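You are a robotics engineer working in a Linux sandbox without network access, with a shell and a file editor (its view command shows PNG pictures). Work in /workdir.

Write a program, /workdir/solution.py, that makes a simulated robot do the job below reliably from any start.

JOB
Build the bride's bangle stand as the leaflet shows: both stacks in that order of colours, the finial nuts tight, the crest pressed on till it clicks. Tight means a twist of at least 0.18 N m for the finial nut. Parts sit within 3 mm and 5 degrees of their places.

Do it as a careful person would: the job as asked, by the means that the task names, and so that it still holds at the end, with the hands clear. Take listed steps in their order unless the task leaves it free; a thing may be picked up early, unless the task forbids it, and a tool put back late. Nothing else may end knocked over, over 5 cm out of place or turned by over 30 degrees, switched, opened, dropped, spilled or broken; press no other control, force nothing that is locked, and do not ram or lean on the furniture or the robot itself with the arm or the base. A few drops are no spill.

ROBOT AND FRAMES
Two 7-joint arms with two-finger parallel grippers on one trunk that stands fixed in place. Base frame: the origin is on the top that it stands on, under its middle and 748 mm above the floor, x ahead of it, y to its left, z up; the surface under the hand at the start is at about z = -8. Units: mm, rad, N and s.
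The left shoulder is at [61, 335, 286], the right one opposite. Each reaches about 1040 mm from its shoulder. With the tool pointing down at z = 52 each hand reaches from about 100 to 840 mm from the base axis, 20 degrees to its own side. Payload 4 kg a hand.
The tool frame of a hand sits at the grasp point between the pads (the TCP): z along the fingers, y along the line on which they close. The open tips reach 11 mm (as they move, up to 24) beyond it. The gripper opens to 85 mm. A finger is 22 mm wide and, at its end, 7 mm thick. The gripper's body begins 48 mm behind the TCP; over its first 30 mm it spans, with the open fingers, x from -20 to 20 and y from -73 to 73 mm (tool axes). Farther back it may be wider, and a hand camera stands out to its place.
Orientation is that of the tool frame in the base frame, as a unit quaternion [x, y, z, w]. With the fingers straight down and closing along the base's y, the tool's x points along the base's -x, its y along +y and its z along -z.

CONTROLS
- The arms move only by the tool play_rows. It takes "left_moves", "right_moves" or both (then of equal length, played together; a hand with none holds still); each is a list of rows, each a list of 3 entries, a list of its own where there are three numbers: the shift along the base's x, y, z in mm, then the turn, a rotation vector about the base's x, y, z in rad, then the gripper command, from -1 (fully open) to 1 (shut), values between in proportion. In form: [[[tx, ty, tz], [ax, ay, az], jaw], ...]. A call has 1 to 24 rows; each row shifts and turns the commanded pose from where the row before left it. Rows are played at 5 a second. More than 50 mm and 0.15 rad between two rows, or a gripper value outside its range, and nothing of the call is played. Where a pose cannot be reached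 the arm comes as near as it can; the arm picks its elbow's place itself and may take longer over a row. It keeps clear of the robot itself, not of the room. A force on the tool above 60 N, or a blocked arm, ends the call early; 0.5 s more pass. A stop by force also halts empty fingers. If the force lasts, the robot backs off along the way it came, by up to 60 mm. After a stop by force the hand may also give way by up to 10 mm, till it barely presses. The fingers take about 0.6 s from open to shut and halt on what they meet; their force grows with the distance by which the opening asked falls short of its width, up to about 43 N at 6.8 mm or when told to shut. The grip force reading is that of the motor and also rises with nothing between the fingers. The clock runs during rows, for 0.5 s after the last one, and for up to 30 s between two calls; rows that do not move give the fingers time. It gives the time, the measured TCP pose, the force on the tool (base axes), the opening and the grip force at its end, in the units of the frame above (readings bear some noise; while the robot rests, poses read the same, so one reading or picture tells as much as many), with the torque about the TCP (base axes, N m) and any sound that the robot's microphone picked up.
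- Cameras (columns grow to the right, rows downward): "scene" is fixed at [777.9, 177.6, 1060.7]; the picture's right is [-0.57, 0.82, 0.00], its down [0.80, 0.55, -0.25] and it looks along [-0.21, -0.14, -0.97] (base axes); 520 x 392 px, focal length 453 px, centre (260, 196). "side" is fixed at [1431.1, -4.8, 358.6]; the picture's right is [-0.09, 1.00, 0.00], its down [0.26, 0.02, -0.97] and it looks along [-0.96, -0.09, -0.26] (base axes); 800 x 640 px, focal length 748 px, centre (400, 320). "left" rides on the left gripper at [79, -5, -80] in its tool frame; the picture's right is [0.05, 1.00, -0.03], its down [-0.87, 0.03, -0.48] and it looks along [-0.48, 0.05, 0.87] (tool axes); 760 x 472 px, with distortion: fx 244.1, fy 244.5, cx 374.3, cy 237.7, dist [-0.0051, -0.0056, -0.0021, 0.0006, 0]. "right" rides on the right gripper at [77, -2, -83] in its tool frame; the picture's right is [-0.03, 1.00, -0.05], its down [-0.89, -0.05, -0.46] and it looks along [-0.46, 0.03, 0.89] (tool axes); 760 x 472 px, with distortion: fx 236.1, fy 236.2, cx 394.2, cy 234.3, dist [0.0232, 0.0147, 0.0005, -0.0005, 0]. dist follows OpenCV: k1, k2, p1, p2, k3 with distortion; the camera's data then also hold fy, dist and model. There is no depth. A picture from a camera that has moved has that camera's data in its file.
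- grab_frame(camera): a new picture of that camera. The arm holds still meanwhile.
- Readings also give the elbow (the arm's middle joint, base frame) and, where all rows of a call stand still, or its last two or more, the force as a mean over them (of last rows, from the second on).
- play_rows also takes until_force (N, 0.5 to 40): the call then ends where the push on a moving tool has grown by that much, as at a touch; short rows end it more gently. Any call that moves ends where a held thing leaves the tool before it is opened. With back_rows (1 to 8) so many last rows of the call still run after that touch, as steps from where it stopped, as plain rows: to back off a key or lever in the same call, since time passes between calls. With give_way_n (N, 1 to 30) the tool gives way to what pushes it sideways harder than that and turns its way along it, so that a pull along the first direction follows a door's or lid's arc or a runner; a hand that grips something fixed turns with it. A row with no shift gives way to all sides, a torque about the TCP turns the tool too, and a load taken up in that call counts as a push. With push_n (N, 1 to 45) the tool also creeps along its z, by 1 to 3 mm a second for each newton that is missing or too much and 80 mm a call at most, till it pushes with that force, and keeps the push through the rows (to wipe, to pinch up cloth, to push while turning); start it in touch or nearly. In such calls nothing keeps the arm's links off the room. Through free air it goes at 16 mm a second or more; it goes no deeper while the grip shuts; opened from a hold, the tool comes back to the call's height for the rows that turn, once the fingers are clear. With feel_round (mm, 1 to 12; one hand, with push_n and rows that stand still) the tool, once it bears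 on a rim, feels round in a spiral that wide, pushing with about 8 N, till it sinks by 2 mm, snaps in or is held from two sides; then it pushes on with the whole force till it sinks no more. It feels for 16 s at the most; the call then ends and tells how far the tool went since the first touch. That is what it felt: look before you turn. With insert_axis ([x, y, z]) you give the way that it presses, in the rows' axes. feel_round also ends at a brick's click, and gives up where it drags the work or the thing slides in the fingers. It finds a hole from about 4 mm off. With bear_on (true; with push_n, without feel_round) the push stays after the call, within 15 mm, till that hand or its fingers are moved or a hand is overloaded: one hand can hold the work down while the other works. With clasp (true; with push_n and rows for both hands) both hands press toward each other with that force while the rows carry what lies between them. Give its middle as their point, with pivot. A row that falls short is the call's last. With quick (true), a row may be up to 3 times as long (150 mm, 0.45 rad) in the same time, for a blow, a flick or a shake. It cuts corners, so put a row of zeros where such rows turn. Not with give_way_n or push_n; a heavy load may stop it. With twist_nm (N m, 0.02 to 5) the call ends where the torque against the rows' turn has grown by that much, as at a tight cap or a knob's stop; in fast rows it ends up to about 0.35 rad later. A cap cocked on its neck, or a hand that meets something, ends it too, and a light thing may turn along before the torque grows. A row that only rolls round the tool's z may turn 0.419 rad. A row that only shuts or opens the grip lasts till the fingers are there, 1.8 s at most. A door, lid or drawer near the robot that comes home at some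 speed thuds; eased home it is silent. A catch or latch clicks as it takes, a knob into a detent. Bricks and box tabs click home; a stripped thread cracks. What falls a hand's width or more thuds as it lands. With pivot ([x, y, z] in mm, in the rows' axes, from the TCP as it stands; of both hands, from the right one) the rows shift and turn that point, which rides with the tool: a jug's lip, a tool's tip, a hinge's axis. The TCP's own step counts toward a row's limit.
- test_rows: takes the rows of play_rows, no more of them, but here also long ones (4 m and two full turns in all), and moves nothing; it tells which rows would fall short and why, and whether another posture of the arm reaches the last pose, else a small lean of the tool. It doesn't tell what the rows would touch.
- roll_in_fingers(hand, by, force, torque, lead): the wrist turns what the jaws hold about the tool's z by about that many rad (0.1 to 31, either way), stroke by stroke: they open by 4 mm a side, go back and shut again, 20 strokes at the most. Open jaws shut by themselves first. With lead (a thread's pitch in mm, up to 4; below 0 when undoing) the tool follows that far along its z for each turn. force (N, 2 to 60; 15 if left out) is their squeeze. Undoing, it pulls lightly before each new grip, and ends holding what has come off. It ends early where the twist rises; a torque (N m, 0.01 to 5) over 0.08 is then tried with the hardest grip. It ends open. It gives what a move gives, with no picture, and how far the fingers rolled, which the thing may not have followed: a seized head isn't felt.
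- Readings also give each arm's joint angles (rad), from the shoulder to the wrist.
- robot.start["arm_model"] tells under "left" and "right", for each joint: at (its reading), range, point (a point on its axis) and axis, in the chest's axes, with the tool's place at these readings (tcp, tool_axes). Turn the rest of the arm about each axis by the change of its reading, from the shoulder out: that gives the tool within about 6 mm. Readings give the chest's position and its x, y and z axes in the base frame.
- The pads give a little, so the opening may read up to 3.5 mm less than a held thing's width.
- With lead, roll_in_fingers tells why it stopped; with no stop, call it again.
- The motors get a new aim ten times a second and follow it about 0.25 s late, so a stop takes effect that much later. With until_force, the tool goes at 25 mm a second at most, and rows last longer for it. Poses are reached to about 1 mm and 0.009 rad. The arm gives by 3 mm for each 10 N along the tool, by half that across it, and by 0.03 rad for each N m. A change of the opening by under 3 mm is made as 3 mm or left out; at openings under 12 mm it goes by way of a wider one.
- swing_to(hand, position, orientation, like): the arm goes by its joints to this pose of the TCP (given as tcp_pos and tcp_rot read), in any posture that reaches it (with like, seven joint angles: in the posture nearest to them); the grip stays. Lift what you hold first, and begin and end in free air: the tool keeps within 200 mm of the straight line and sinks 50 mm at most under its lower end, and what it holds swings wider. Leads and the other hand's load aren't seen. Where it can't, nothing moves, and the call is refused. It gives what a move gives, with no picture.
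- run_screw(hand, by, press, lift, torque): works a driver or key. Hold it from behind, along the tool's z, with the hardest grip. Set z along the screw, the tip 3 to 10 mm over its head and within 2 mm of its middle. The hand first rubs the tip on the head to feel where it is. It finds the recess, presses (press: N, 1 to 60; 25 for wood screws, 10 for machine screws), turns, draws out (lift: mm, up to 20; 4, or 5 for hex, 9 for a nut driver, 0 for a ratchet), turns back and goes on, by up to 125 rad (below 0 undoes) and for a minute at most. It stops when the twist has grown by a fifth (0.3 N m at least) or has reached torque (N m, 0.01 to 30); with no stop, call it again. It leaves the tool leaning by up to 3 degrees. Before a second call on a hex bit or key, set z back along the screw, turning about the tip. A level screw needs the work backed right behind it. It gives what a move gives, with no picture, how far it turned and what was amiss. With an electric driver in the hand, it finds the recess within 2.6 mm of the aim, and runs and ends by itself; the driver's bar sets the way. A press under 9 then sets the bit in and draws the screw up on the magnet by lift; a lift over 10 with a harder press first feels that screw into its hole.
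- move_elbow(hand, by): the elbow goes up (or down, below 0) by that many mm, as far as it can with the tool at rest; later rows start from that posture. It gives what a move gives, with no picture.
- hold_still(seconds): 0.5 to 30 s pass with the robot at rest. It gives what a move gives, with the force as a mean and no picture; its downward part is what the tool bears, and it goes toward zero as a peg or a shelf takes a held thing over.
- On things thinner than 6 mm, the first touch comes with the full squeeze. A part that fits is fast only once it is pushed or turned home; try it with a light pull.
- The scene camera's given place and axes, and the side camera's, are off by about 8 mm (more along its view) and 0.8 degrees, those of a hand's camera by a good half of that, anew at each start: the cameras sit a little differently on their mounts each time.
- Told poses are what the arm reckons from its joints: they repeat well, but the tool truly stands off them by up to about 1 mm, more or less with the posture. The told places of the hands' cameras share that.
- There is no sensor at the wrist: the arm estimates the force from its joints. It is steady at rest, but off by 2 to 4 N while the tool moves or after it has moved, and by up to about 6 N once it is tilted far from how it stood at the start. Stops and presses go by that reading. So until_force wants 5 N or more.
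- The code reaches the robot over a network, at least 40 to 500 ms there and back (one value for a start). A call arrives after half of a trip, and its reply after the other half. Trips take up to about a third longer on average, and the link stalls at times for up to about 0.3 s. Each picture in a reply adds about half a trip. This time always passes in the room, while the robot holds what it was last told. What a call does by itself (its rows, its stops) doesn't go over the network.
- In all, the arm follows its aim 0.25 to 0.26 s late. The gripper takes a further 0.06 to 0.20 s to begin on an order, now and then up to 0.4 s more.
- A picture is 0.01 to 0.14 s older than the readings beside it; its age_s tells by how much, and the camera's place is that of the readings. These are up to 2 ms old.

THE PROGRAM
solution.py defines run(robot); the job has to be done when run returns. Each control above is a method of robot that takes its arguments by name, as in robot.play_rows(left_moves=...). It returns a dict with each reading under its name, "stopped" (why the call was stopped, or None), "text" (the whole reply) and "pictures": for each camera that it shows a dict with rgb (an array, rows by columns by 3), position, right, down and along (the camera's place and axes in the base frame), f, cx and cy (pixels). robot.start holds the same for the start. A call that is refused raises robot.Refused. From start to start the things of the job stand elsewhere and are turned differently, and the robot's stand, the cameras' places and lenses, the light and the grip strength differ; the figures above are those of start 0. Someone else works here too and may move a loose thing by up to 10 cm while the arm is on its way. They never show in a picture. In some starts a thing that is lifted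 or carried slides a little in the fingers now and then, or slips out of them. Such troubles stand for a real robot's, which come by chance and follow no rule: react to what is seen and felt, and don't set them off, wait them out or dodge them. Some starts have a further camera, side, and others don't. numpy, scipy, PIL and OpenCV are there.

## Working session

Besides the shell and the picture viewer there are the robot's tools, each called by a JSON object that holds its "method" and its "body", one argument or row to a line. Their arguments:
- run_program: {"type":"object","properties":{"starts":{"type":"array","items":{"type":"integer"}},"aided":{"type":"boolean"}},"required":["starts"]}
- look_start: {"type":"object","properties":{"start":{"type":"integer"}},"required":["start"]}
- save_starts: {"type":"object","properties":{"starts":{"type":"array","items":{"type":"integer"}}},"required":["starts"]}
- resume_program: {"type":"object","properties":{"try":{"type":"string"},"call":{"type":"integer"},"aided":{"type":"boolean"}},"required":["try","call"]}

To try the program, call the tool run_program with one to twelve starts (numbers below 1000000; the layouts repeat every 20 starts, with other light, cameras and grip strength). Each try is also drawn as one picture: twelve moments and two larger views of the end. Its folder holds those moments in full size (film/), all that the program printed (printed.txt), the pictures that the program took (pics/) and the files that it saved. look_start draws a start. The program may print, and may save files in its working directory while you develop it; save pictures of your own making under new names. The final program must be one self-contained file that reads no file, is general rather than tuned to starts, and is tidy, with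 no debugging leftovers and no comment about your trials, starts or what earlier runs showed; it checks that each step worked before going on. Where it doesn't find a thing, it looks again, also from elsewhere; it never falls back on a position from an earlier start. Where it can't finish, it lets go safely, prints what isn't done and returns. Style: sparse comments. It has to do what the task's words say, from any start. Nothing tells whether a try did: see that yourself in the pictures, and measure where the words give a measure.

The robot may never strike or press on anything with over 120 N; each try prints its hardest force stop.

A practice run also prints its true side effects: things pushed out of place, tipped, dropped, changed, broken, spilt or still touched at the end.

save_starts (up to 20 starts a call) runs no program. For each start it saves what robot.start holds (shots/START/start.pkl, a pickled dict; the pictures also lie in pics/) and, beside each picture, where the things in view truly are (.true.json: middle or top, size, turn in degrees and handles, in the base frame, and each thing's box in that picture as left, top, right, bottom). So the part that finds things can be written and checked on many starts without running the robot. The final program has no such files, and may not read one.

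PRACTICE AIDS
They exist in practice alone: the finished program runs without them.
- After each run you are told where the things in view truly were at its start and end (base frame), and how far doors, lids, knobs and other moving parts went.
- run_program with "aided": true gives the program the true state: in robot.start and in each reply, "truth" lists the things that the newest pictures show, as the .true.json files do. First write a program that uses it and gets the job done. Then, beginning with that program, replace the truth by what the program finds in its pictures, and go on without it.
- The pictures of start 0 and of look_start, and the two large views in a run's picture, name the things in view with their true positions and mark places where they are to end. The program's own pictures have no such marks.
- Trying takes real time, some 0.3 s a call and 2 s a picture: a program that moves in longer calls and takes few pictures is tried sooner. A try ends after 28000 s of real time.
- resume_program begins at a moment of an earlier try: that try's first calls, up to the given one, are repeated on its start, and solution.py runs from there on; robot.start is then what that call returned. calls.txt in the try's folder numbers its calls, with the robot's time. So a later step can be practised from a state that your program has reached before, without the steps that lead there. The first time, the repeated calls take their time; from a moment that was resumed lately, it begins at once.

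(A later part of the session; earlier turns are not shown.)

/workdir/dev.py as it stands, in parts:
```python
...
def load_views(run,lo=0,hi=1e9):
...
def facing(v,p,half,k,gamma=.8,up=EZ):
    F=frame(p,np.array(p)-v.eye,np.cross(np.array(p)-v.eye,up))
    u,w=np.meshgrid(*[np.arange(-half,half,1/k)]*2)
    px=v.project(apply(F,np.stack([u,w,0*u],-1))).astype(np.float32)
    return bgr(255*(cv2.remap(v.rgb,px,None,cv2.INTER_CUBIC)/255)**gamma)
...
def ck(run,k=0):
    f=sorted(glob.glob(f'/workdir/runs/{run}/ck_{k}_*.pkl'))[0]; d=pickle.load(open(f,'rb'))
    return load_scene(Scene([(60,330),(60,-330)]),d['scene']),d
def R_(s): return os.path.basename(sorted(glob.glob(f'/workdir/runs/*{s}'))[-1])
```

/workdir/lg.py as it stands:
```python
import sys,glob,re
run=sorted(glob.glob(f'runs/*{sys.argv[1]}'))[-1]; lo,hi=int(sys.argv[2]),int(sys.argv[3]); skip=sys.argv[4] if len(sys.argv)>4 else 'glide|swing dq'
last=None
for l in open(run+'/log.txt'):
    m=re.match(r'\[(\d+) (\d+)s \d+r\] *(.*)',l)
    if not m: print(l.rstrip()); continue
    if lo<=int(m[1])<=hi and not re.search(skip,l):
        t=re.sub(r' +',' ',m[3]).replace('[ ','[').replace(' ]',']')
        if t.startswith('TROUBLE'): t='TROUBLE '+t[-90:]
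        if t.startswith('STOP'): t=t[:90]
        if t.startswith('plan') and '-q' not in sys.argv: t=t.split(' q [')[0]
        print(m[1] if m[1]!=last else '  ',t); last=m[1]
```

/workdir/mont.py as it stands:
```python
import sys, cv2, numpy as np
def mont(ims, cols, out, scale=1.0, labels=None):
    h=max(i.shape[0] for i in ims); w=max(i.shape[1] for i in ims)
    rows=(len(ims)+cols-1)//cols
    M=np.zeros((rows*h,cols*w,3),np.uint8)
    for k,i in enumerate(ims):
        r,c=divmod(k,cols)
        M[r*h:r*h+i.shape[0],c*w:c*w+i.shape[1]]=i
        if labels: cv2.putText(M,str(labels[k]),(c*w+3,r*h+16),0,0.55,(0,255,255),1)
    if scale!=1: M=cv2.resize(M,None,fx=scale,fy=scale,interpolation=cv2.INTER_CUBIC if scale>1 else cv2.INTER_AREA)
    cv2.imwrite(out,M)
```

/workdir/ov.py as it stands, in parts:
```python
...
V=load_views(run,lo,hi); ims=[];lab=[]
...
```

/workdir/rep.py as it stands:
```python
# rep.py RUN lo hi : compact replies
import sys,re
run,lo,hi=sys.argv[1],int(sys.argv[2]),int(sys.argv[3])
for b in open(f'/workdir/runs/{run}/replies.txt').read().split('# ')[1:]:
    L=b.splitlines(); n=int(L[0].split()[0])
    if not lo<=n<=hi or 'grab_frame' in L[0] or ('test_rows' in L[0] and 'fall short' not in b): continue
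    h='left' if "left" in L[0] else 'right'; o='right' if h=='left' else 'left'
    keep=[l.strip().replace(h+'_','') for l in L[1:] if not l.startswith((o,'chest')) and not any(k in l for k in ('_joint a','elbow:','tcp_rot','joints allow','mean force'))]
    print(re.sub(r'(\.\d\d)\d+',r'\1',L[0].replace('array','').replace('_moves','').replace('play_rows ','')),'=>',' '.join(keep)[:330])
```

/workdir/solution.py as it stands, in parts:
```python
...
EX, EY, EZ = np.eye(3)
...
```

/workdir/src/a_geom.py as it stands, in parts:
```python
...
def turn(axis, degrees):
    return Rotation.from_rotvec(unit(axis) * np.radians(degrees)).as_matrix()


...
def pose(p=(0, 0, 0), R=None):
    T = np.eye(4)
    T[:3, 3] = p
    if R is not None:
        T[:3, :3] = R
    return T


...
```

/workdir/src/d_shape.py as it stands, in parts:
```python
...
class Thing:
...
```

```bash
cd /workdir && cat src/g_arm.py src/a_zdev.py src/d_zparts.py
```

```text
# ---------------------------------------------------------------- arms

LINK_RADIUS = 55.0
JOINT_EFFORT = np.array([1.0, 1.0, 1.0, 1.0, 0.7, 0.7, 0.45])
STILL = (np.zeros(3), np.zeros(3))


def upper_hull(xs, ys):
    hull = []
    for x, y in zip(xs, ys):
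        while len(hull) > 1 and np.interp(hull[-1][0], (hull[-2][0], x), (hull[-2][1], y)) > hull[-1][1] - 1:
            hull.pop()
        hull.append((x, y))
    return hull


class Arm:
    """One arm with its gripper and camera."""

    def __init__(self, cell, name):
        self.cell, self.name = cell, name
        start = cell.robot.start
        chest = pose(start["chest position"], np.transpose(start["chest axes"]))
        self.chain = Chain(start["arm_model"][name], chest)
        self.side = np.sign(self.chain.shoulder[1])
        self.camera = inv(self.T) @ View(start["pictures"][name]).told
        self.mount, self.cast = np.eye(4), 0.0
        self.opening = 85.0
        self.load, self.hold = None, None

    def reading(self, what):
        return np.array(self.cell.state[f"{self.name}_{what}"], float)

    @property
    def T(self):
        return pose(self.reading("tcp_pos"), Rotation.from_quat(self.reading("tcp_rot")).as_matrix())

    @property
    def q(self):
        return self.reading("joint angles")

    @property
    def width(self):
        return float(self.reading("width"))

    @property
    def eye(self):
        """The camera's place in tool axes."""
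        return (self.camera @ self.mount)[:3, 3]

    @property
    def other(self):
        return next(arm for arm in self.cell.arms if arm is not self)

    def spheres(self, opening=None):
        spheres = hand_spheres(self.width if opening is None else opening)
        if self.load:
            spheres = np.vstack([spheres, np.insert(apply(self.hold, self.load.body.skin), 3, 2.0, 1)])
        return spheres

    def links(self, q):
        points = self.chain.forward(q)[0]
        return np.concatenate([np.linspace(points[:, 1], points[:, 3], 9, axis=1)[:, 4:],
                               np.linspace(points[:, 3], points[:, 5], 6, axis=1)[:, 1:]], 1)

    def room(self, q, things, spheres=None):
        """Clearance of the arm in each posture; with hand spheres, on a way where it minds its own links.

        The other arm counts only when it is parked, as it will be before this one moves.
        """
        centres, radii = self.links(q), np.full(10, LINK_RADIUS)
        room = clearance(centres, radii, [thing for thing in things if spheres is None or thing.kind != "robot"])
        if spheres is not None:
            centres, radii = carried(self.chain.forward(q)[2], spheres[:, :3]), spheres[:, 3]
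            room = np.minimum(room, clearance(centres, radii, things))
        other = self.other
        if other is self.cell.active:
            return room
        theirs = np.vstack([other.links(other.q[None])[0], apply(other.T, np.outer([-20, -100, -170, -240], EZ))])
        apart = norm(centres[:, :, None] - theirs) - radii[:, None] - np.append(np.full(10, LINK_RADIUS), [85, 110, 90, 55])
        return np.minimum(room, apart.min((1, 2)) - 10)

    def best_postures(self, paths, things, travel=0.25, like=None):
        """For each path of tool poses, the cost (inf: out of reach) and the best posture at its first pose."""
        n, steps = paths.shape[:2]
        q = self.chain.postures(paths.reshape(-1, 4, 4)).reshape(n, steps, -1, 7)
        cost = self.chain.strain(q).max(1) + travel * norm((q[:, 0] - (self.q if like is None else like)) * JOINT_EFFORT)
        cost[self.chain.margin(q).min(1) < 0.09] = np.inf
        cost[abs(q - q[:, :1]).max((1, 3)) > 2.2] = np.inf
        cost[abs(q[..., 0]).max(1) > 2.6] = np.inf
        large = [thing for thing in things if thing.kind in ("leaflet", "robot", "table", "base", "roll")]
        pending = np.arange(n)
        while len(pending):
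            choice = cost[pending].argmin(1)
            alive = np.isfinite(cost[pending, choice])
            pending, choice = pending[alive], choice[alive]
            if len(pending):
                blocked = self.room(q[pending, :, choice].reshape(-1, 7), large).reshape(-1, steps).min(1) < 15
                pending = pending[blocked]
                cost[pending, choice[blocked]] = np.inf
        return cost.min(1), q[np.arange(n), 0, cost.argmin(1)]

    def rows(self, steps):
        jaw = 1 - self.opening / 42.5
        return {f"{self.name}_moves": [[shift.tolist(), spin.tolist(), jaw] for shift, spin in steps]}

    def play(self, steps, **options):
        for first in range(0, len(steps), 24):
            reply = self.cell.call("play_rows", **self.rows(steps[first:first + 24]), **options)
            if reply["stopped"]:
                break
        return reply

    def line(self, T, step=40.0, spin=0.14, rest=0, **options):
        """Moves the tool straight to T."""
        here = self.T
        shift, w = T[:3, 3] - here[:3, 3], rotvec(T[:3, :3] @ here[:3, :3].T)
        n = int(max(norm(shift) / step, norm(w) / spin)) + 1
        return self.play([(shift / n, w / n)] * n + [STILL] * rest, **options)

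    def move(self, T, within=3.0, **options):
        """Moves the tool straight to T and takes out what the joints' friction leaves."""
        reply = self.line(T, **options)
        for _ in range(4):
            if reply["stopped"] or norm((self.T - T)[:3, 3] * [1, 1, 0.4]) < within:
                break
            reply = self.line(T, step=15)
        self.check(reply, T)

    def rise(self, by, step=18.0):
        self.move(shifted(self.T, by * EZ), step=step)

    def set_jaws(self, opening):
        self.opening = float(np.clip(opening, 0, 85))
        return self.play([STILL])

    def route(self, T, q, things):
        """A clear way to posture q at T: (pose to rise to, postures to swing through), or None."""
        spheres, here, now = self.spheres(), self.T, self.q
        q = self.chain.settle(q[None], T)[0]

        def raised(T, q):
            levels, floor = [(T, q)], min(self.room(q[None], things, spheres)[0], 8) - 2
            inward = unit(np.append(T[:2, 3] - self.chain.shoulder[:2], 0)) * (1 if q[3] > 1.8 else -1)
            for rise in (40, 90, 150, 220, 300):
                for drift in (0.0, 0.3):
                    up = shifted(T, rise * (EZ + drift * inward))
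                    way = np.array([blend(T, up, t) for t in np.linspace(0.1, 1, 8)])
                    qs = self.chain.settle(np.tile(q, (8, 1)), way)
                    if (up[2, 3] < 470 and self.chain.margin(qs).min() > min(0.04, self.chain.margin(q))
                            and gap(self.chain.forward(qs)[2][-1], up)[0] < 1
                            and self.room(qs, things, spheres).min() > floor):
                        levels.append((up, qs[-1]))
                        break
            return levels

        def clear(a, b):
            qs = np.linspace(a, b, int(abs((b - a) * JOINT_EFFORT).max() / 0.035) + 3)
            tcp = self.chain.forward(qs)[2][:, :3, 3]
            astray = norm(tcp[:, None] - np.linspace(tcp[0], tcp[-1], 20)).min(1).max()
            if astray > 185 or tcp[:, 2].min() < tcp[[0, -1], 2].min() - 40:
                return False
            room = self.room(qs, things, spheres)
            return room.min() > np.clip(room[[0, -1]].min() - 2, 12, 22)

        pairs = sorted(itertools.product(raised(here, now), raised(T, q)), key=lambda p: p[0][0][2, 3] + p[1][0][2, 3])
        for (up, a), (_, b) in pairs:
            if clear(a, b):
                return up, [b]
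        for (up, a), (_, b) in pairs[::-1][:6]:
            for via in self.waypoints((a + b) / 2):
                if clear(a, via) and clear(via, b):
                    return up, [via, b]
        return None

    def waypoints(self, like):
        spots = [pose((x, self.side * y, 400), turn(EZ, yaw) @ DOWN)
                 for x, y in ((480, 200), (380, 450), (420, 0)) for yaw in range(0, 360, 60)]
        q = self.chain.postures(np.array(spots), (0,)).reshape(-1, 7)
        q = q[self.chain.margin(q) > 0.1]
        return q[np.argsort(norm(q - like))[:8]]

    def glide(self, T, q, things):
        """Rows along a straight, low and clear way to T that needs no change of posture, or None."""
        spheres, here, now = self.spheres(), self.T, self.q
        if abs(q - now)[:6].max() > 1.5:
            return None
        turns = self.chain.forward(np.linspace(now, q, 12))[2][:, :3, :3]
        spin = np.degrees(rotvec(turns[1:] @ turns[:-1].swapaxes(1, 2))[:, 2].sum())
        unspun = pose(T[:3, 3], turn(EZ, -spin) @ T[:3, :3])

        def at(t, z):
            between = blend(here, unspun, t)
            return pose((*between[:2, 3], z), turn(EZ, spin * t) @ between[:3, :3])

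        ts = np.linspace(0, 1, int(norm((T - here)[:2, 3]) / 20 + gap(here, unspun)[1] / 5 + abs(spin) / 14) + 3)
        direct = np.interp(ts, (0, 1), (here[2, 3], T[2, 3]))
        centres = carried(np.array([at(t, 0) for t in ts]), spheres[:, :3])
        ends = clearance(centres[[0, -1]] + direct[[0, -1], None, None] * EZ, spheres[:, 3], things)
        margin = min(ends.min() - 1, 22) if len(ts) < 10 else 22
        need, blocked = direct.copy(), np.arange(len(ts))
        while len(blocked) and need.max() < 480:
            blocked = blocked[clearance(centres[blocked] + need[blocked, None, None] * EZ, spheres[:, 3], things) < margin]
            need[blocked] += 12
        corners = [(0.0, direct[0])] + upper_hull(ts, need) + [(1.0, direct[-1])]
        way = [corners[0]]
        for a, b in zip(corners, corners[1:]):
            degrees = (b[0] - a[0]) * (abs(spin) + gap(here, unspun)[1])
            way += list(np.linspace(a, b, int(max(gap(at(*a), at(*b))[0] / 45, degrees / 8.4)) + 2)[1:]) * (a != b)
            way += [b] * int(b[0] in (0, 1) and b not in (corners[0], corners[-1]))
        poses = np.array([at(*point) for point in way])
        qs = self.chain.settle(now + np.outer(np.array(way)[:, 0], q - now), poses, 8)
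        if (len(blocked) or norm((self.chain.forward(qs)[2] - poses)[:, :3, 3]).max() > 1
                or self.chain.margin(qs).min() < min(0.08, self.chain.margin(now) - 0.01)
                or abs(np.diff(qs, axis=0)).max(initial=0) > 0.5 or self.room(qs, things, spheres).min() < min(ends.min() - 2, 14)):
            return None
        return [(b[:3, 3] - a[:3, 3], rotvec(b[:3, :3] @ a[:3, :3].T)) for a, b in zip(poses, poses[1:])] or [STILL]

    def travel(self, T, q=None):
        """Takes the tool to T by a way that is clear of everything known."""
        things = self.cell.obstacles()
        if q is None:
            cost, (q,) = self.best_postures(T[None, None], things, 0.6)
            if np.isinf(cost[0]):
                raise NoWay(f"the {self.name} arm does not reach its goal")
        steps = self.glide(T, q, things)
        if steps and (len(steps) < 4 or "fall short" not in self.cell.robot.test_rows(**self.rows(steps[:24]))["text"]):
            reply = self.play(steps)
            log("   glide", len(steps), "dq", self.q - q, "miss", np.array(gap(self.T, T))) #DEV
            if reply["stopped"] or (max(gap(self.T, T)) < 4 and self.chain.strain(self.q) < self.chain.strain(q) + 0.7):
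                self.check(reply, T)
                return
        route = self.route(T, q, things)
        if route is None:
            raise NoWay(f"no clear way for the {self.name} arm")
        up, postures = route
        if gap(up, self.T)[0] > 1:
            self.move(up)
        for posture in postures:
            goal = self.chain.forward(posture[None])[2][0]
            self.check(self.cell.call("swing_to", hand=self.name, position=goal[:3, 3].tolist(), like=posture.tolist(),
                                      orientation=Rotation.from_matrix(goal[:3, :3]).as_quat().tolist()), goal)
            log("   swing dq", self.q - posture) #DEV
        if gap(self.T, T)[0] > 3:
            self.move(T)

    def sights(self, step):
        """Lines of sight, in tool axes, that pass the fingers and the load."""
        view = View(self.cell.robot.start["pictures"][self.name])
        view.remount(inv(view.told) @ self.camera @ self.mount)
        view.hide(np.eye(4), self.opening)
        if self.load:
            view.cover(self.load.body, self.hold)
        rays = unit(grid(span(0.7, step), np.arange(-0.68, 0.2, 0.9 * step), [1])) @ view.T[:3, :3].T
        free = view.sample(view.project(view.eye + rays)[:, None] + 36 * circle(10)[:, :2])[1].all(1)
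        return rays[free]

    def vantages(self, target, distance, eyes=(), toward=EZ, spread=(0, 32), turns=None):
        """Tool poses from which the camera sees the target: costs, poses and postures, best first.

        Its line of sight should differ from those of the eyes, and stand off `toward` by an angle within spread.
        """
        here, things = self.T, self.cell.obstacles()
        turns = turns or [here[:3, :3]] + [R for tilt in (-22, 0, 22, 45) for R in yaws(24, first=turn(EY, tilt) @ DOWN)]
        sights = self.sights(0.17 if len(turns) < 4 else 0.34)
        R, sight, far = map(np.array, zip(*itertools.product(turns, sights, (1.0, 1.25, 1.6, 2.1))))
        back = -(R @ sight[..., None])[..., 0]
        poses = np.tile(np.eye(4), (len(R), 1, 1))
        poses[:, :3, :3], poses[:, :3, 3] = R, target + distance * far[:, None] * back - R @ self.eye
        slant = angle(back, toward)
        cost = 3 * (far - 1) + abs(slant - np.clip(slant, *spread)) / 8 + (1 + R[:, 2, 2]) * 2
        for eye in eyes:
            cost += 5 * np.maximum(1 - angle(back, eye - target) / 30, 0)
        effort = norm(poses[:, :3, 3] - here[:3, 3]) / 500 + 0.3 * norm(rotvec(R @ here[:3, :3].T))
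        spheres, screens = self.spheres(), [t for t in self.cell.scene.screens() if t is not self.load and t.distance(target[None])[0] > 6]
        found = []
        for some in np.array_split(np.argsort(cost + effort), len(R) // 150 + 1):
            some = some[clearance(carried(poses[some], spheres[:, :3]), spheres[:, 3], things) > 20]
            lines = target + (distance * far[some, None] * back[some])[:, None] * np.linspace(0.1, 1, 14)[:, None]
            some = some[clearance(lines, 0.0, screens) > 0] if len(some) else some
            if len(some):
                strain, q = self.best_postures(poses[some, None], things, 0.6)
                found += [option for option in zip(cost[some] + strain, poses[some], q) if np.isfinite(option[0])]
            if len(found) > 60:
                break
        return sorted(found, key=lambda option: option[0])

    def check(self, reply, T):
        distance, degrees = gap(self.T, T)
        if reply["stopped"]:
            raise Trouble(f"the {self.name} arm was stopped: {reply['stopped']}")
        if distance > 8 or degrees > 4:
            raise NoWay(f"the {self.name} arm fell short")

    def look(self):
        """A new view; it also tells how the load sits in the fingers."""
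        picture = self.cell.robot.grab_frame(camera=self.name)["pictures"][self.name]
        view = View(picture, self.mount, self.cast)
        view.hide(self.T, self.width)
        if self.load:
            self.measure_hold(view)
            view.cover(self.load.body, self.load.T)
        keep_view(self, picture, view) #DEV
        return view

    def measure_hold(self, view):
        tool, load = self.T, self.load
        pad = apply(tool, (tip_reach(self.width) - 7) * EZ)
        steady, slid = (Thing(load.kind, load.body, tool @ self.hold) for _ in range(2))
        turns = [turn(tool[:3, 1], a) for a in span(24, 3)]
        shifts = grid(span(9, 0.75), span(0.75, 0.75), span(9, 1.5)) @ tool[:3, :3].T
        search(slid, [view], turns, shifts, pivot=pad, doubt=0.008)
        for trial in steady, slid:
            axes = trial.T[:3, :3].T @ tool[:3, :3]
            lever = -apply(inv(trial.T), pad)
            freedom = [[*a, 0, 0, 0, 0] for a in axes.T] + [[*np.cross(a, lever) / 25, *a, 0] for a in axes.T]
            stiffness = (1.5, 0.3, 1.5, 6, 0.5, 6) if trial is steady else (0.3, 0.3, 0.3, 6, 0.2, 6)
            fit(trial, [view], np.array(freedom), reaches=(4, 3, 2, 1.5), stiffness=stiffness)
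        best = slid if slid.quality > steady.quality + 0.07 else steady
        log("   hold", load.kind, *[x for t in (steady, slid) for x in (t.quality, (t.middle - Thing("", load.body, tool @ self.hold).middle) @ tool[:3, :3], np.degrees(rotvec((inv(tool) @ t.T @ inv(self.hold))[:3, :3])))], "SLID" * (best is slid)) #DEV
        load.quality = best.quality
        if best.quality > 0.8 * LEAST_QUALITY[family(load.kind)]:
            self.hold = inv(tool) @ best.T
        load.T = tool @ self.hold


import pickle, time, os, traceback, resource #DEV
np.set_printoptions(precision=2, suppress=True, linewidth=200); cv2.setNumThreads(1) #DEV
_T0 = time.time(); _D = {'n': 0, 't': 0, 'f': None, 'calls': 0} #DEV
def log(*a): #DEV
    print(f"[{_D['calls']} {_D['t']:.0f}s {time.time() - _T0:.0f}r]", *[round(float(x), 2) if isinstance(x, (float, np.floating)) else x for x in a], file=_D['f'], flush=True) #DEV
def keep_view(arm, picture, view): #DEV
    view.n = _D['calls'] #DEV
    with open('views.pkl', 'ab') as f: pickle.dump(dict(n=view.n, hand=arm.name, mount=arm.mount, cast=arm.cast, T=arm.T, width=arm.width, q=arm.q, hold=arm.hold, load=arm.load and arm.load.kind, things=[(t.kind, t.T) for t in arm.cell.obstacles()], size=arm.cell.scene.size), f) #DEV
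class Spy: #DEV
    def __init__(self, robot): self.r = robot; self.start = robot.start; self.Refused = robot.Refused; _D['f'] = open('log.txt', 'w'); self.g = open('replies.txt', 'w') #DEV
    def __getattr__(self, name): #DEV
        def f(**kw): #DEV
            _D['calls'] += 1; r = getattr(self.r, name)(**kw); _D['t'] = r.get('t', _D['t']) #DEV
            print('#', _D['calls'], name, {k: (len(v), np.sum([x[0] for x in v], 0), v[-1][2]) if k.endswith('moves') else v for k, v in kw.items() if k not in ('like', 'orientation')}, '\n', r['text'] if name != 'grab_frame' else '', file=self.g, flush=True) #DEV
            return r #DEV
        return f #DEV
def dump_scene(S): return dict(size=S.size, top=S.top, wood=S.wood, rests=S.bar_rests, things=[(t.kind, t.T, t.body.bounds.high, t.berth, t.quality, t in S.fitted) for t in S.things]) #DEV
def load_scene(S, d): #DEV
    S.things = [t for t in S.things if t.kind in ('table', 'robot')]; S.resize(d['size']); S.top = d['top']; S.wood = d.get('wood'); S.bar_rests = d.get('rests'); S.fitted = [] #DEV
    for kind, T, high, berth, q, fitted in d['things']: #DEV
        if kind == 'table': S.table.T = T #DEV
        if kind in ('table', 'robot', 'rest'): continue #DEV
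        body = S.kit[kind] if kind in S.kit else make_sheet(high[0] / 210) if kind == 'leaflet' else make_easel(S.leaflet, 0).body if kind == 'easel' else Body(Prism(rectangle(*high[:2]), 0, high[2])) #DEV
        t = Thing(kind, body, T, berth, q); S.things.append(t); S.fitted += [t] * fitted #DEV
        if kind in ('base', 'leaflet'): setattr(S, kind, t) #DEV
    return S #DEV
# ---------------------------------------------------------------- the kit, at unit size (mm)

GROUND = ("table", "tray")
COLOURS = ("gold", "red", "white", "green")
PAIRS = ("gold", "gold", "red", "red", "white", "green")
NAMES = {"roll": "velvet roll", "bar": "cross bar", "nut": "finial nut", "crest": "crest",
         **{colour: f"{colour} bangle" for colour in COLOURS}}
RING_HEIGHT = {"gold": 16.8, "red": 13.8, "white": 13.2, "green": 13.2}
RING_RADIUS, ROLL_RADIUS, ROLL_LENGTH = 28.7, 23.6, 94.2
PLATE_TOP, POST_OFFSET, POST_TOP = 19.6, 50.5, 132.6
BAR_HALF = np.array([69.5, 13.1, 4.7])
BAR_TOP = PLATE_TOP + ROLL_LENGTH + 2 * BAR_HALF[2]
NUT_RADIUS, NUT_BELLY = 12.3, 14.0
PIN_LENGTH, COLLAR_RADIUS, COLLAR_HEIGHT, CREST_HEIGHT = 8.4, 8.3, 8.4, 47.5
LEAF_HALF, LEAF_WIDEST = np.array([17.0, 2.5]), 22.5
HOLDER_HEIGHT = 9.4
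TRAY_HALF, TRAY_HEIGHT = np.array([138.0, 120.0]), 8.0
LEAFLET_HALF, LEAFLET_SLOPE, LEAFLET_MIDDLE = np.array([210.0, 150.0]), 60.0, 135.0
LEAFLET_ICONS = [(28, 110), (109, 110), (190, 110), (-132, 22), (-52, 22), (28, 22)]


def rectangle(x, y, corner=0.0):
    a = np.linspace(0, np.pi / 2, 7 if corner else 1)
    quarter = np.column_stack([x - corner + corner * np.cos(a), y - corner + corner * np.sin(a)])
    return np.vstack([quarter, quarter[::-1] * [-1, 1], -quarter, quarter[::-1] * [1, -1]])


def rosette(centre, petals, root, widest, half_width, tip):
    petal = np.array([(root, 0, 0), (widest, -half_width, 0), (tip, 0, 0), (widest, half_width, 0)])
    return [petal @ turn(EZ, 360 * i / petals) + centre for i in range(petals)]


def make_kit(s):
    """The parts' bodies at size s."""
    def lathe(profile, steps, x=0.0):
        return Lathe(s * np.array(profile), (s * x, 0, 0), steps)

    def tube(inner, outer, height, bevel_r, bevel_z):
        h = height / 2
        return lathe([(inner, -h), (outer - bevel_r, -h), (outer, bevel_z - h), (outer, h - bevel_z),
                      (outer - bevel_r, h), (inner, h)], 48)

    def drawn(lines, normal=EZ):
        return [drawn_line(s * line, normal) for line in lines]

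    kit = {colour: Body(tube(25.1, RING_RADIUS, height, 0.8, 0.8)) for colour, height in RING_HEIGHT.items()}
    kit["roll"] = Body(tube(4.6, ROLL_RADIUS, ROLL_LENGTH, 5.0, 4.0))
    posts = (-POST_OFFSET, POST_OFFSET)
    post = [(0, PLATE_TOP), (3.65, PLATE_TOP), (3.65, POST_TOP - 1), (2.7, POST_TOP), (0, POST_TOP)]
    kit["base"] = Body(Prism(s * rectangle(102, 48.5, 39), s * 5, s * (PLATE_TOP - 1)),
                       *[lathe(post, 16, x) for x in posts],
                       lines=drawn([p for x in posts for p in rosette((x, 0, PLATE_TOP), 16, 10.5, 27.5, 5.2, 39)]))
    x, y, z = BAR_HALF
    holes = [circle(16) * r + (at, 0, z) for at, r in ((-POST_OFFSET, 4.5), (0, 3.6), (POST_OFFSET, 4.5))]
    flowers = [p for at in posts for p in rosette((at / 2, 0, z), 8, 2.4, 6.4, 2.2, 9.6)]
    inlay = [np.insert(rectangle(x - inset, y - inset, 7 - inset), 2, z, 1) for inset in (1.5, 2.9)]
    kit["bar"] = Body(Prism(s * rectangle(x, y), -s * z, s * z), lines=drawn(holes * 4 + flowers + inlay))
    kit["nut"] = Body(lathe([(0, 10), (3.6, 10), (3.6, 0), (10.4, 0), (10.4, 2.8), (8.5, 4.8), (NUT_RADIUS, 9),
                             (NUT_RADIUS, 18.8), (2.3, 29.5), (0, 34.3)], 24))
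    leaf = np.array([(6.5, COLLAR_HEIGHT), (LEAF_HALF[0], LEAF_WIDEST), (12.1, 36.3), (0, CREST_HEIGHT)])
    jewel = [line for side in (-1, 1) for line in
             drawn([circle(14)[:, [0, 2, 1]] * (3.5, 0, 6) + (0, 2.9 * side, 27.5)], side * EY)]
    kit["crest"] = Body(lathe([(0, -PIN_LENGTH), (1.6, -PIN_LENGTH), (2.9, 1.6 - PIN_LENGTH), (2.9, 0), (COLLAR_RADIUS, 0),
                               (COLLAR_RADIUS, COLLAR_HEIGHT), (0, COLLAR_HEIGHT)], 20),
                        Prism(s * np.vstack([leaf, leaf[-2::-1] * [-1, 1]]), -LEAF_HALF[1] * s, LEAF_HALF[1] * s, turn(EX, 90)),
                        lines=jewel)
    kit["holder"] = Body(lathe([(3.4, 0), (12.3, 0), (12.3, HOLDER_HEIGHT), (3.4, HOLDER_HEIGHT)], 24))
    return kit


def make_sheet(s):
    """The leaflet's sheet with the lines between its panels."""
    lines = [[(-201, y, 0), (201, y, 0)] for y in (119.5, 32.3, -55.5, -143.3)]
    lines += [[(x, 119.5, 0), (x, -55.5, 0)] for x in np.linspace(-201, 201, 6)]
    return Body(Prism(s * rectangle(*LEAFLET_HALF), -1.5, 0),
                lines=[np.concatenate(edge_pieces(*s * np.array(line), EZ, EZ, True)) for line in lines])


def make_easel(leaflet, table):
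    ground = frame(np.append(leaflet.p[:2], table), EZ, leaflet.T[:3, 0])
    strut = Prism([(-75, 0), (85, 0), (45, 200)], -175, 175, np.array([EY, EZ, EX]).T)
    return Thing("easel", Body(Box((-212, -80, 0), (212, 110, 6)), strut), ground, berth=2.0)


def make_fixtures(shoulders):
    """The camera mast and the arms' feet."""
    mast = Body(Lathe([(0, -20), (55, -20), (55, 10), (49, 10), (49, 90), (0, 90)]), Box((-45, -30, 75), (85, 30, 130)),
                Prism([(-35, 100), (22, 100), (-150, 900), (-215, 900)], -20, 20, turn(EX, 90)))
    foot = Body(Box((-62, -62, -20), (62, 62, 6)), Lathe([(0, 0), (48, 0), (48, 200), (58, 250), (58, 345), (0, 345)]))
    return [Thing("robot", mast, pose(), 6.0)] + [Thing("robot", foot, pose((*at[:2], 0)), 8.0) for at in shoulders]
```

```bash
cd /workdir && cat src/e_fit.py && python3 lg.py start47 455 500 | cut -c1-170 | head -70
```

```text
# ---------------------------------------------------------------- fitting shapes to pictures

def structure(view):
    """Per pixel, the structure tensor (xx, xy, yy) of the log colours, in units of the grain."""
    image = cv2.GaussianBlur(cv2.log(view.rgb.astype(np.float32) + 25), (0, 0), 0.6)
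    gx, gy = cv2.Scharr(image, -1, 1, 0, scale=1 / 32), cv2.Scharr(image, -1, 0, 1, scale=1 / 32)
    tensor = cv2.merge([cv2.transform(product, np.ones((1, 3))) for product in (gx * gx, gx * gy, gy * gy)])
    grain = np.sqrt(np.median(tensor[::3, ::3, ::2].sum(2)[view.open[::3, ::3] > 0]))
    return tensor / np.float32(0.02 + 1.2 * grain) ** 2


gradients = functools.lru_cache(maxsize=10)(structure)


def edge_strength(view, pixels, normals):
    """Contrast across the normals, the share of the gradient that lies along them, and what is in view."""
    t, seen = view.sample(pixels, gradients(view))
    nx, ny = normals[..., 0], normals[..., 1]
    across = np.maximum(t[..., 0] * nx * nx + 2 * t[..., 1] * nx * ny + t[..., 2] * ny * ny, 0)
    return np.sqrt(across), across / (t[..., 0] + t[..., 2] + 1e-6), seen


def edge_evidence(strength, share):
    return strength ** 2 / (strength ** 2 + 1) * share ** 3


def hidden(points, eye, thing, skip=0.5):
    """Which points the thing hides from the eye."""
    local, eye = apply(inv(thing.T), points), apply(inv(thing.T), eye)
    rays = unit(eye - local) + 1e-9
    covered = np.zeros(len(points), bool)
    for solid in thing.body.solids:
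        a, b = (solid.low - local) / rays, (solid.high - local) / rays
        enter = np.maximum(np.minimum(a, b).max(1), skip)
        leave = np.minimum(np.maximum(a, b).min(1), norm(eye - local))
        through = np.flatnonzero((enter < leave) & ~covered)
        t = enter[through]
        while len(through):
            d = solid.distance(local[through] + t[:, None] * rays[through])
            covered[through[d < -0.25]] = True
            t = t + np.maximum(d, 1.0 + 0.04 * (t - enter[through]))
            going = (d >= -0.25) & (t < leave[through])
            through, t = through[going], t[going]
    return covered


def outline(thing, view, others=(), most=220):
    """The thing's edges as the view shows them: points and runs in the thing's frame, shares of the whole."""
    edges = thing.body.edges
    sight = unit(apply(inv(thing.T), view.eye) - edges[:, :3])
    a, b = np.sum(edges[:, 6:9] * sight, 1), np.sum(edges[:, 9:12] * sight, 1)
    drawn = ((a > 0) != (b > 0)) | ((np.minimum(a, b) > 0.12) & (edges[:, 12] > 0))
    edges = edges[drawn]
    points = apply(thing.T, edges[:, :3])
    run = np.cumsum(norm(np.cross(edges[:, 3:6], sight[drawn])) / norm(points - view.eye))
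    chosen = np.unique(np.searchsorted(run, (np.arange(most) + 0.5) * run[-1] / most))
    length = np.maximum(np.diff(run, prepend=0)[chosen], run[-1] / most)
    edges, points = edges[chosen], points[chosen]
    shown = ~hidden(points, view.eye, thing)
    whole = length[shown].sum()
    shown &= view.sample(view.project(points)[None])[1][0]
    for other in others:
        if shown.any():
            shown[shown] = ~hidden(points[shown], view.eye, other, 3.0)
    return edges[shown, :3], unit(edges[shown, 3:6]), length[shown] / max(whole, 1e-6)


def on_picture(view, T, points, runs):
    pixels = view.project(apply(T, points))
    along = unit(view.project(apply(T, points + 0.1 * runs)) - pixels)
    return pixels, along[:, ::-1] * [1, -1]


def in_the_way(thing, views, others):
    """Those of the others that may hide some of the thing."""
    sights = np.concatenate([np.linspace(thing.middle, view.eye, 16) for view in views])
    return [other for other in others if other is not thing and other.kind not in GROUND
            and other.distance(sights, 0).min() < 0.75 * thing.reach + 5]


def match(thing, views, shifts=np.zeros((1, 3)), others=(), most=90):
    """How well the pictures show the thing's outline (0 to 1) at each shift of its place."""
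    total, weight = np.zeros(len(shifts)), 0.25
    for view in views:
        points, runs, lengths = outline(thing, view, others, most)
        if len(points):
            pixels, normals = on_picture(view, thing.T, points, runs)
            slopes = view.project(apply(thing.T, points) + np.eye(3)[:, None]) - pixels
            strength, share, seen = edge_strength(view, pixels + np.tensordot(shifts, slopes, 1), np.float32(normals))
            total += np.where(seen, edge_evidence(strength, share), 0.2) @ lengths
            weight += lengths.sum()
    return total / weight


SIZED = np.eye(7)
FREE, ROUND, SHIFT, LEVEL = SIZED[:6], SIZED[:5], SIZED[:3], SIZED[[0, 1, 2, 5]]


def nudged(T, x):
    return T @ pose(x[:3], rotmat(x[3:6] / 25))


def find_edges(view, pixels, normals, reach):
    """Offset of the likeliest edge along each normal, and how sure it is."""
    steps = np.arange(-reach - 0.5, reach + 0.6, 0.5)
    strength, share, seen = edge_strength(view, pixels[:, None] + steps[:, None] * normals[:, None], normals[:, None])
    strength = ndimage.gaussian_filter1d(strength, 1.0, axis=1, mode="nearest")
    before, here, after = strength[:, :-2], strength[:, 1:-1], strength[:, 2:]
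    evidence = (edge_evidence(strength, share) * seen)[:, 1:-1] * (here > before) * (here >= after)
    best = np.arange(len(pixels)), np.argmax(evidence * here ** 0.15 * np.exp(-0.8 * (steps[1:-1] / reach) ** 2), 1)
    fine = 0.25 * (after - before)[best] / np.maximum((2 * here - before - after)[best], 1e-6)
    return steps[1:-1][best[1]] + np.clip(fine, -0.25, 0.25), evidence[best]


def fit(thing, views, freedom=FREE, others=(), reaches=(4, 3, 2, 1.5, 1.5), stiffness=0.02):
    """Moves the thing till its edges lie on the pictures'. Returns the factor by which it should grow.

    Each row of freedom is a way it may move: shift and turn in its own axes, and growth.
    """
    others = in_the_way(thing, views, others)
    moved, growth = np.zeros(len(freedom)), 1.0
    spring = np.diag(np.broadcast_to(stiffness, len(freedom)))
    for reach in reaches:
        slopes, offsets, weights = [], [], []
        for view in views:
            points, runs, lengths = outline(thing, view, others)
            if len(points) < 4:
                continue
            points = points * growth
            pixels, normals = on_picture(view, thing.T, points, runs)
            offset, evidence = find_edges(view, pixels, normals, reach)
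            tried = np.array([apply(nudged(thing.T, x), points * (1 + x[6] / 50)) for x in 0.1 * freedom])
            slopes.append(10 * np.sum((view.project(tried) - pixels) * normals, -1).T)
            offsets.append(offset)
            weights.append(30 * evidence * lengths)
        if not slopes:
            break
        J, offset, weight = map(np.concatenate, (slopes, offsets, weights))
        x = np.zeros(len(freedom))
        for spread in np.geomspace(0.8 * reach, 0.3 * reach, 6):
            w = weight / (1 + ((offset - J @ x) / spread) ** 2) ** 1.5
            x = np.linalg.solve((J.T * w) @ J + spring, (J.T * w) @ offset - spring @ moved)
        moved += x
        thing.T = nudged(thing.T, x @ freedom)
        growth = 1 + (moved @ freedom)[6] / 50
    thing.quality = match(thing, views, others=others, most=220)[0]
    return growth


456 seen bar [448.82 216.16 18.87] [-0. -0. 1.] q 0.73 foot 17.99 [0.28 0.34 4.61] 0.35 2
   plan bar left cost 1.59 slack 15.0 take [448.82 216.16 39.08] [0.99 -0.17 0.] 0.0 leave [484.35 -96.74 138.83] 0.0
460 lower [0.58 -0.26 0.12] [-0.7 0.4 -0.3] 42.8
461 grip bar 27.25 27.2 28.2 [0.48 -0.16 0.42] [-1.2 -0.2 1.]
464 STOP play_rows stopped in row 5 (left hand): the held thing left the tool; the commanded p
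   SLIPPED [456.4 152.25 79.37]
465 TROUBLE slipped out of the fingers") <run_path>.Slipped: the cross bar slipped out of the fingers 
475 seen bar [459.15 148.65 75.15] [-0. 0. 1.] q 0.1 foot 74.27 [0. -0.07 4.58] 0.48 4
   seen bar [476.15 174.96 11.71] [0. -0. 1.] q 0.28 foot 10.83 [0.27 0.1 4.31] 0.08 4
   seen bar [390.54 140.81 21.96] [0. -0. 1.] q 0.21 foot 21.08 [0.08 0.37 4.9] 0.46 3
   seen bar [481.27 187.12 10.8] [0. -0. 1.] q 0.26 foot 9.92 [0.28 0.09 4.32] 0.09 4
   sought bar [456.4 152.25 5.99] not found
   wide search bar
```

```bash
cd /workdir && cat ov.py && cat > t20.py <<'E'
from dev import *
run=R_('start47'); V=load_views(run,466,477); S,d=ck(run,14)
t=Thing('bar',S.kit['bar'],pose((474,173,19),turn(EZ,-111)))
ims=[facing(v,[474,173,15],100,2) for v in V.values()]
cv2.imwrite('v/a.png',np.hstack(ims)); print(list(V))
E
python3 t20.py; cat runs/013_start47/*.json 2>/dev/null | head -c 300; ls runs/013_start47 | head -40
```

```text
# ov.py RUN kind lo hi [half] : overlays of things of that kind (as logged with the NEXT view) 
from dev import *
run,kind,lo,hi=sys.argv[1],sys.argv[2],int(sys.argv[3]),int(sys.argv[4]); half=float(sys.argv[5]) if len(sys.argv)>5 else 50; size=int(sys.argv[6]) if len(sys.argv)>6 else 400
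V=load_views(run,lo,hi); ims=[];lab=[]
for n,v in V.items():
    r=v.rec; kit=make_kit(r['size']); th=[Thing(k,kit[k],T) for k,T in r['things'] if k in kit]
    held=[Thing(r['load'],kit[r['load']],r['T']@r['hold'])] if r['load'] else []
    c=[t for t in held+th if kind in(t.kind,family(t.kind))]
    if not c: continue
    t=min(c,key=lambda t:norm(t.middle-apply(r['T'],60*EZ)))
    near=[t]+[o for o in held+th if o is not t and norm(o.middle-t.middle)<half+o.reach]
    ims.append(overlay(v,near,t.middle,half,size)); lab.append(n)
mont(ims,min(len(ims),max(1,1300//size)),'v/a.png',labels=lab); print(r['size'])
[468, 470, 473, 475]
calls.txt
ck_0_81.pkl
ck_10_351.pkl
ck_11_375.pkl
ck_12_403.pkl
ck_13_426.pkl
ck_14_449.pkl
ck_1_110.pkl
ck_2_139.pkl
ck_3_163.pkl
ck_4_187.pkl
ck_5_216.pkl
ck_6_240.pkl
ck_7_263.pkl
ck_8_293.pkl
ck_9_320.pkl
film
film.png
log.txt
pics
printed.txt
replies.txt
solution.py
views.pkl
```

View /workdir/v/a.png

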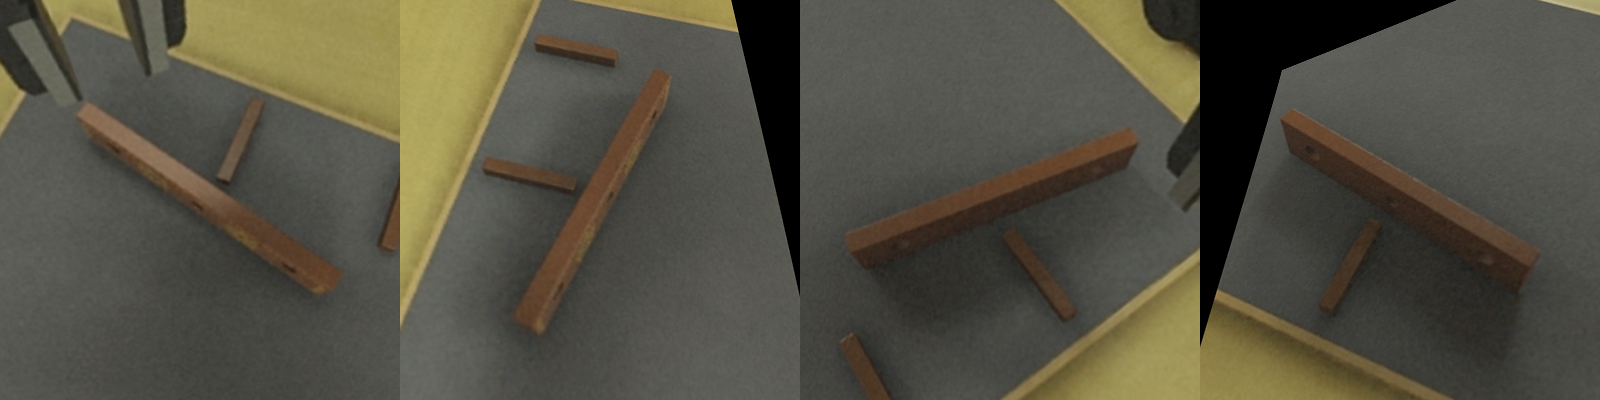

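```bash
cd /workdir && grep -h -A0 -E "SLIPPED|sought|slipped out" runs/01[23]*/log.txt | sed -E 's/TROUBLE.*Slipped:/T/' | cut -c1-110; python3 lg.py start49 715 790 | cut -c1-170 | head -60
```

```text
[179 267s 279r]    SLIPPED [ 521.21 -244.11  108.46]
[180 269s 279r]    T the gold bangle slipped out of the fingers 
--
[191 280s 290r]    sought gold [ 521.21 -244.11    2.58] found
--
[625 1200s 2089r]    T the finial nut slipped out of the fingers 
--
[637 1212s 2099r]    sought nut [589.09  24.83   0.29] found
--
[720 1358s 2249r]    T the finial nut slipped out of the fingers 
--
[731 1370s 2258r]    sought nut [587.62 -24.64   0.29] found
--
[126 183s 203r]    T the velvet roll slipped out of the fingers 
--
[137 193s 217r]    sought roll [ 444.5  -242.38    2.64] found
--
[146 209s 232r]    T the velvet roll slipped out of the fingers 
--
[158 220s 244r]    sought roll [ 449.92 -241.31    2.64] found
--
[199 272s 295r]    sought roll [442.27 118.05   2.64] found
--
[241 329s 342r]    sought roll [442.59 118.99   2.64] found
--
[366 482s 493r]    sought gold [548.99 104.34   2.64] not found
--
[472 619s 612r]    sought red [547.63 107.87   2.64] not found
--
[517 676s 656r]    sought red [546.77 108.39   2.64] not found
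--
[528 688s 665r]    sought red [535.96 315.61   2.64] not found
--
[593 765s 737r]    sought red [547.4  108.7    2.64] not found
--
[131 162s 172r]    T the velvet roll slipped out of the fingers 
--
[143 172s 182r]    sought roll [ 803.34 -363.94    1.5 ] found
--
[185 228s 248r]    sought gold [407.5  209.64   1.5 ] not found
--
[201 241s 263r]    sought gold [219.28 219.87   1.5 ] not found
--
[464 584s 546r]    SLIPPED [456.4  152.25  79.37]
[465 585s 546r]    T the cross bar slipped out of the fingers 
--
[475 593s 553r]    sought bar [456.4  152.25   5.99] not found
--
[572 692s 632r]    sought bar [539.83 -83.8    5.99] not found
--
[623 741s 671r]    sought bar [533.57 -74.17   5.99] not found
--
[672 785s 707r]    sought bar [533.6  -62.44   5.99] not found
--
[775 895s 788r]    sought bar [532.19 -70.09   5.99] not found
--
[824 940s 826r]    sought bar [539.24 -86.3    5.99] not found
--
[873 985s 862r]    sought bar [541.65 -93.44   5.99] not found
--
[924 1031s 899r]    sought bar [539.69 -86.37   5.99] not found
--
[975 1078s 937r]    sought bar [532.27 -71.25   5.99] not found
--
[1078 1192s 1027r]    sought bar [536.16 -79.72   5.99] not found
--
[1129 1242s 1067r]    sought bar [533.01 -69.02   5.99] found
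--
[1146 1259s 1080r]    sought bar [474.97 173.63   5.99] not found
--
[1196 1304s 1117r]    sought bar [535.55 -76.53   5.99] not found
720 seen crest [192.44 -14.12 2.23] [-0.47 -0.87 -0.11] q 0.69 foot 1.72 [0.28 0.47 4.77] 0.55 3
   seen holder [203. -85.4 10.27] [0. 0. 1.] q 0.65 foot 11.18 [0.32 0.09 4.11] 0.09 3
725 seen crest [192.89 -14.05 2.03] [-0.46 -0.88 -0.12] q 0.69 foot 1.68 [0.24 0.49 4.77] 0.62 2
   seen holder [204.08 -84.91 11.01] [0. 0. 1.] q 0.67 foot 11.92 [0.22 0.05 4.04] 0.27 2
   plan crest left cost 5.87 slack 15.0 take [190.69 -17.42 24.43] [-0.89 0.46 -0.02] 3.5 leave [305.67 -244.98 31.69] 3.0
728 lower [0.31 0.42 -0.53] [1.7 -0.1 0.8] 51.2
729 STOP play_rows stopped in row 1 (left hand): the held thing left the tool; the commanded p
   grip crest 36.37 28.8 0.2 [0.41 -0.98 2.17] [1.4 0.4 2.4]
730 TROUBLE e on the {NAMES[thing.kind]}") <run_path>.Trouble: the fingers did not close on the crest 
731 REARRANGE crest
738 seen crest [194.46 -15.49 2.97] [-0.46 -0.88 -0.08] q 0.38 foot 1.43 [0.26 0.49 4.69] 0.58 3
   seen holder [205.57 -85.58 11.61] [0. 0. 1.] q 0.63 foot 12.52 [0.29 0.08 4.21] 0.17 3
   seen crest [196.68 -16.35 2.35] [-0.39 -0.92 -0.11] q 0.68 foot 2.5 [0.27 0.46 4.69] 0.54 3
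   seen crest [196.68 -16.36 2.41] [-0.38 -0.92 -0.11] q 0.68 foot 2.6 [0.27 0.46 4.69] 0.54 3
   seen crest [190. -28.88 0.54] [0.57 0.81 0.15] q 0.41 foot -4.85 [0.26 0.03 4.73] 0.49 3
   seen crest [203.11 -25.45 2.18] [0.74 0.67 -0.08] q 0.22 foot 1.8 [0.24 0.35 4.68] 0.41 3
   TROUBLE e(f"the {NAMES[kind]} cannot be grasped") <run_path>.Trouble: the crest cannot be grasped 
739 REARRANGE crest
745 seen holder [205.19 -86.07 10.86] [0. 0. 1.] q 0.64 foot 11.77 [0.31 0.09 4.27] 0.19 3
   seen crest [196.72 -16.52 2.54] [-0.38 -0.92 -0.1] q 0.66 foot 2.56 [0.27 0.48 4.68] 0.58 3
   TROUBLE e(f"the {NAMES[kind]} cannot be grasped") <run_path>.Trouble: the crest cannot be grasped 
746 REARRANGE crest
753 seen holder [205.71 -84.74 11.36] [0. 0. 1.] q 0.67 foot 12.27 [0.37 0.13 4.21] 0.32 3
   seen crest [196.51 -16.24 2.19] [-0.38 -0.92 -0.1] q 0.64 foot 2.05 [0.31 0.54 4.71] 0.69 3
   TROUBLE e(f"the {NAMES[kind]} cannot be grasped") <run_path>.Trouble: the crest cannot be grasped 
754 REARRANGE crest
761 seen holder [204.74 -85.28 10.72] [0. 0. 1.] q 0.71 foot 11.63 [0.35 0.11 4.25] 0.13 3
   seen crest [196.33 -16.56 2.37] [-0.38 -0.92 -0.09] q 0.68 foot 1.94 [0.28 0.51 4.72] 0.65 3
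766 seen holder [206.49 -85.97 11.19] [0. 0. 1.] q 0.63 foot 12.1 [0.32 0.1 4.18] 0.24 2
   seen crest [196.99 -16.19 2.12] [-0.39 -0.92 -0.11] q 0.6 foot 2.37 [0.29 0.47 4.64] 0.6 2
   TROUBLE o grasp the {NAMES[thing.kind]}") <run_path>.Trouble: there is no room to grasp the crest 
767 REARRANGE crest
775 seen holder [205.39 -85.61 11.5] [0. 0. 1.] q 0.65 foot 12.41 [0.29 0.08 4.29] 0.19 3
   seen crest [196.61 -16.39 2.33] [-0.38 -0.92 -0.11] q 0.66 foot 2.6 [0.27 0.49 4.75] 0.56 3
   TROUBLE e(f"the {NAMES[kind]} cannot be grasped") <run_path>.Trouble: the crest cannot be grasped 
776 REARRANGE crest
782 seen holder [205.13 -86.13 10.62] [0. 0. 1.] q 0.63 foot 11.53 [0.32 0.09 4.18] 0.21 3
   seen crest [196.89 -16.49 2.38] [-0.38 -0.92 -0.11] q 0.65 foot 2.67 [0.27 0.49 4.77] 0.61 3
   TROUBLE e(f"the {NAMES[kind]} cannot be grasped") <run_path>.Trouble: the crest cannot be grasped 
783 REARRANGE crest
789 seen holder [204.78 -86.48 9.77] [0. 0. 1.] q 0.66 foot 10.68 [0.31 0.08 4.18] 0.11 3
   seen crest [196.63 -16.39 1.82] [-0.38 -0.92 -0.1] q 0.67 foot 2.03 [0.28 0.49 4.67] 0.6 3
   TROUBLE e(f"the {NAMES[kind]} cannot be grasped") <run_path>.Trouble: the crest cannot be grasped 
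790 REARRANGE crest
```

```bash
cd /workdir && python3 ov.py 013_start49 crest 712 738 70 320; python3 rep.py 013_start49 726 730 | cut -c1-260
```

```text
1.0697642875403937
726 {'left': (3, ([  1.39,   0.08, -30.04]), np.float64(-0.20))}  => t: 1348.8 tcp_pos: [190.0, -17.2, 42.4] wrist_force: [1.7, -0.2, -0.7] ft_torque: [-0.02, 0.2, 0.15] width: 51.2 grip_force: 0.1 hardest press of base, trunk or arm so far: 62 N stops so far:
727 {'left': (1, ([ 0.69, -0.22, -0.14]), np.float64(-0.20))}  => t: 1349.7 tcp_pos: [190.9, -17.0, 42.6] wrist_force: [1.5, 0.3, -0.1] ft_torque: [-0.1, 0.39, 0.18] width: 51.2 grip_force: 0.1 hardest press of base, trunk or arm so far: 62 N stops so far: 1
728 {'left': (5, ([ -0.21,  -0.42, -18.17]), np.float64(-0.20)), 'until_force': 7.0}  => t: 1351.3 tcp_pos: [191.0, -17.0, 23.9] wrist_force: [1.7, -0.1, 0.8] ft_torque: [-0.08, 0.36, 0.01] width: 51.2 grip_force: 0.0 hardest press of base, trunk or arm so far
729 {'left': (1, ([0., 0., 0.]), 0.33)}  => t: 1353.5 tcp_pos: [191.1, -18.4, 26.6] wrist_force: [1.4, 0.4, 2.4] ft_torque: [-0.04, 0.29, 0.03] width: 28.8 grip_force: 0.2 hardest press of base, trunk or arm so far: 62 N stops so far: 1 stopped in row 1 (left 
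730 {'left': (1, ([0., 0., 0.]), -0.20)}  => t: 1354.6 tcp_pos: [191.1, -18.3, 26.5] wrist_force: [1.3, 0.3, 1.1] ft_torque: [-0.06, 0.36, 0.03] width: 51.6 grip_force: 0.1 hardest press of base, trunk or arm so far: 62 N stops so far: 1
```

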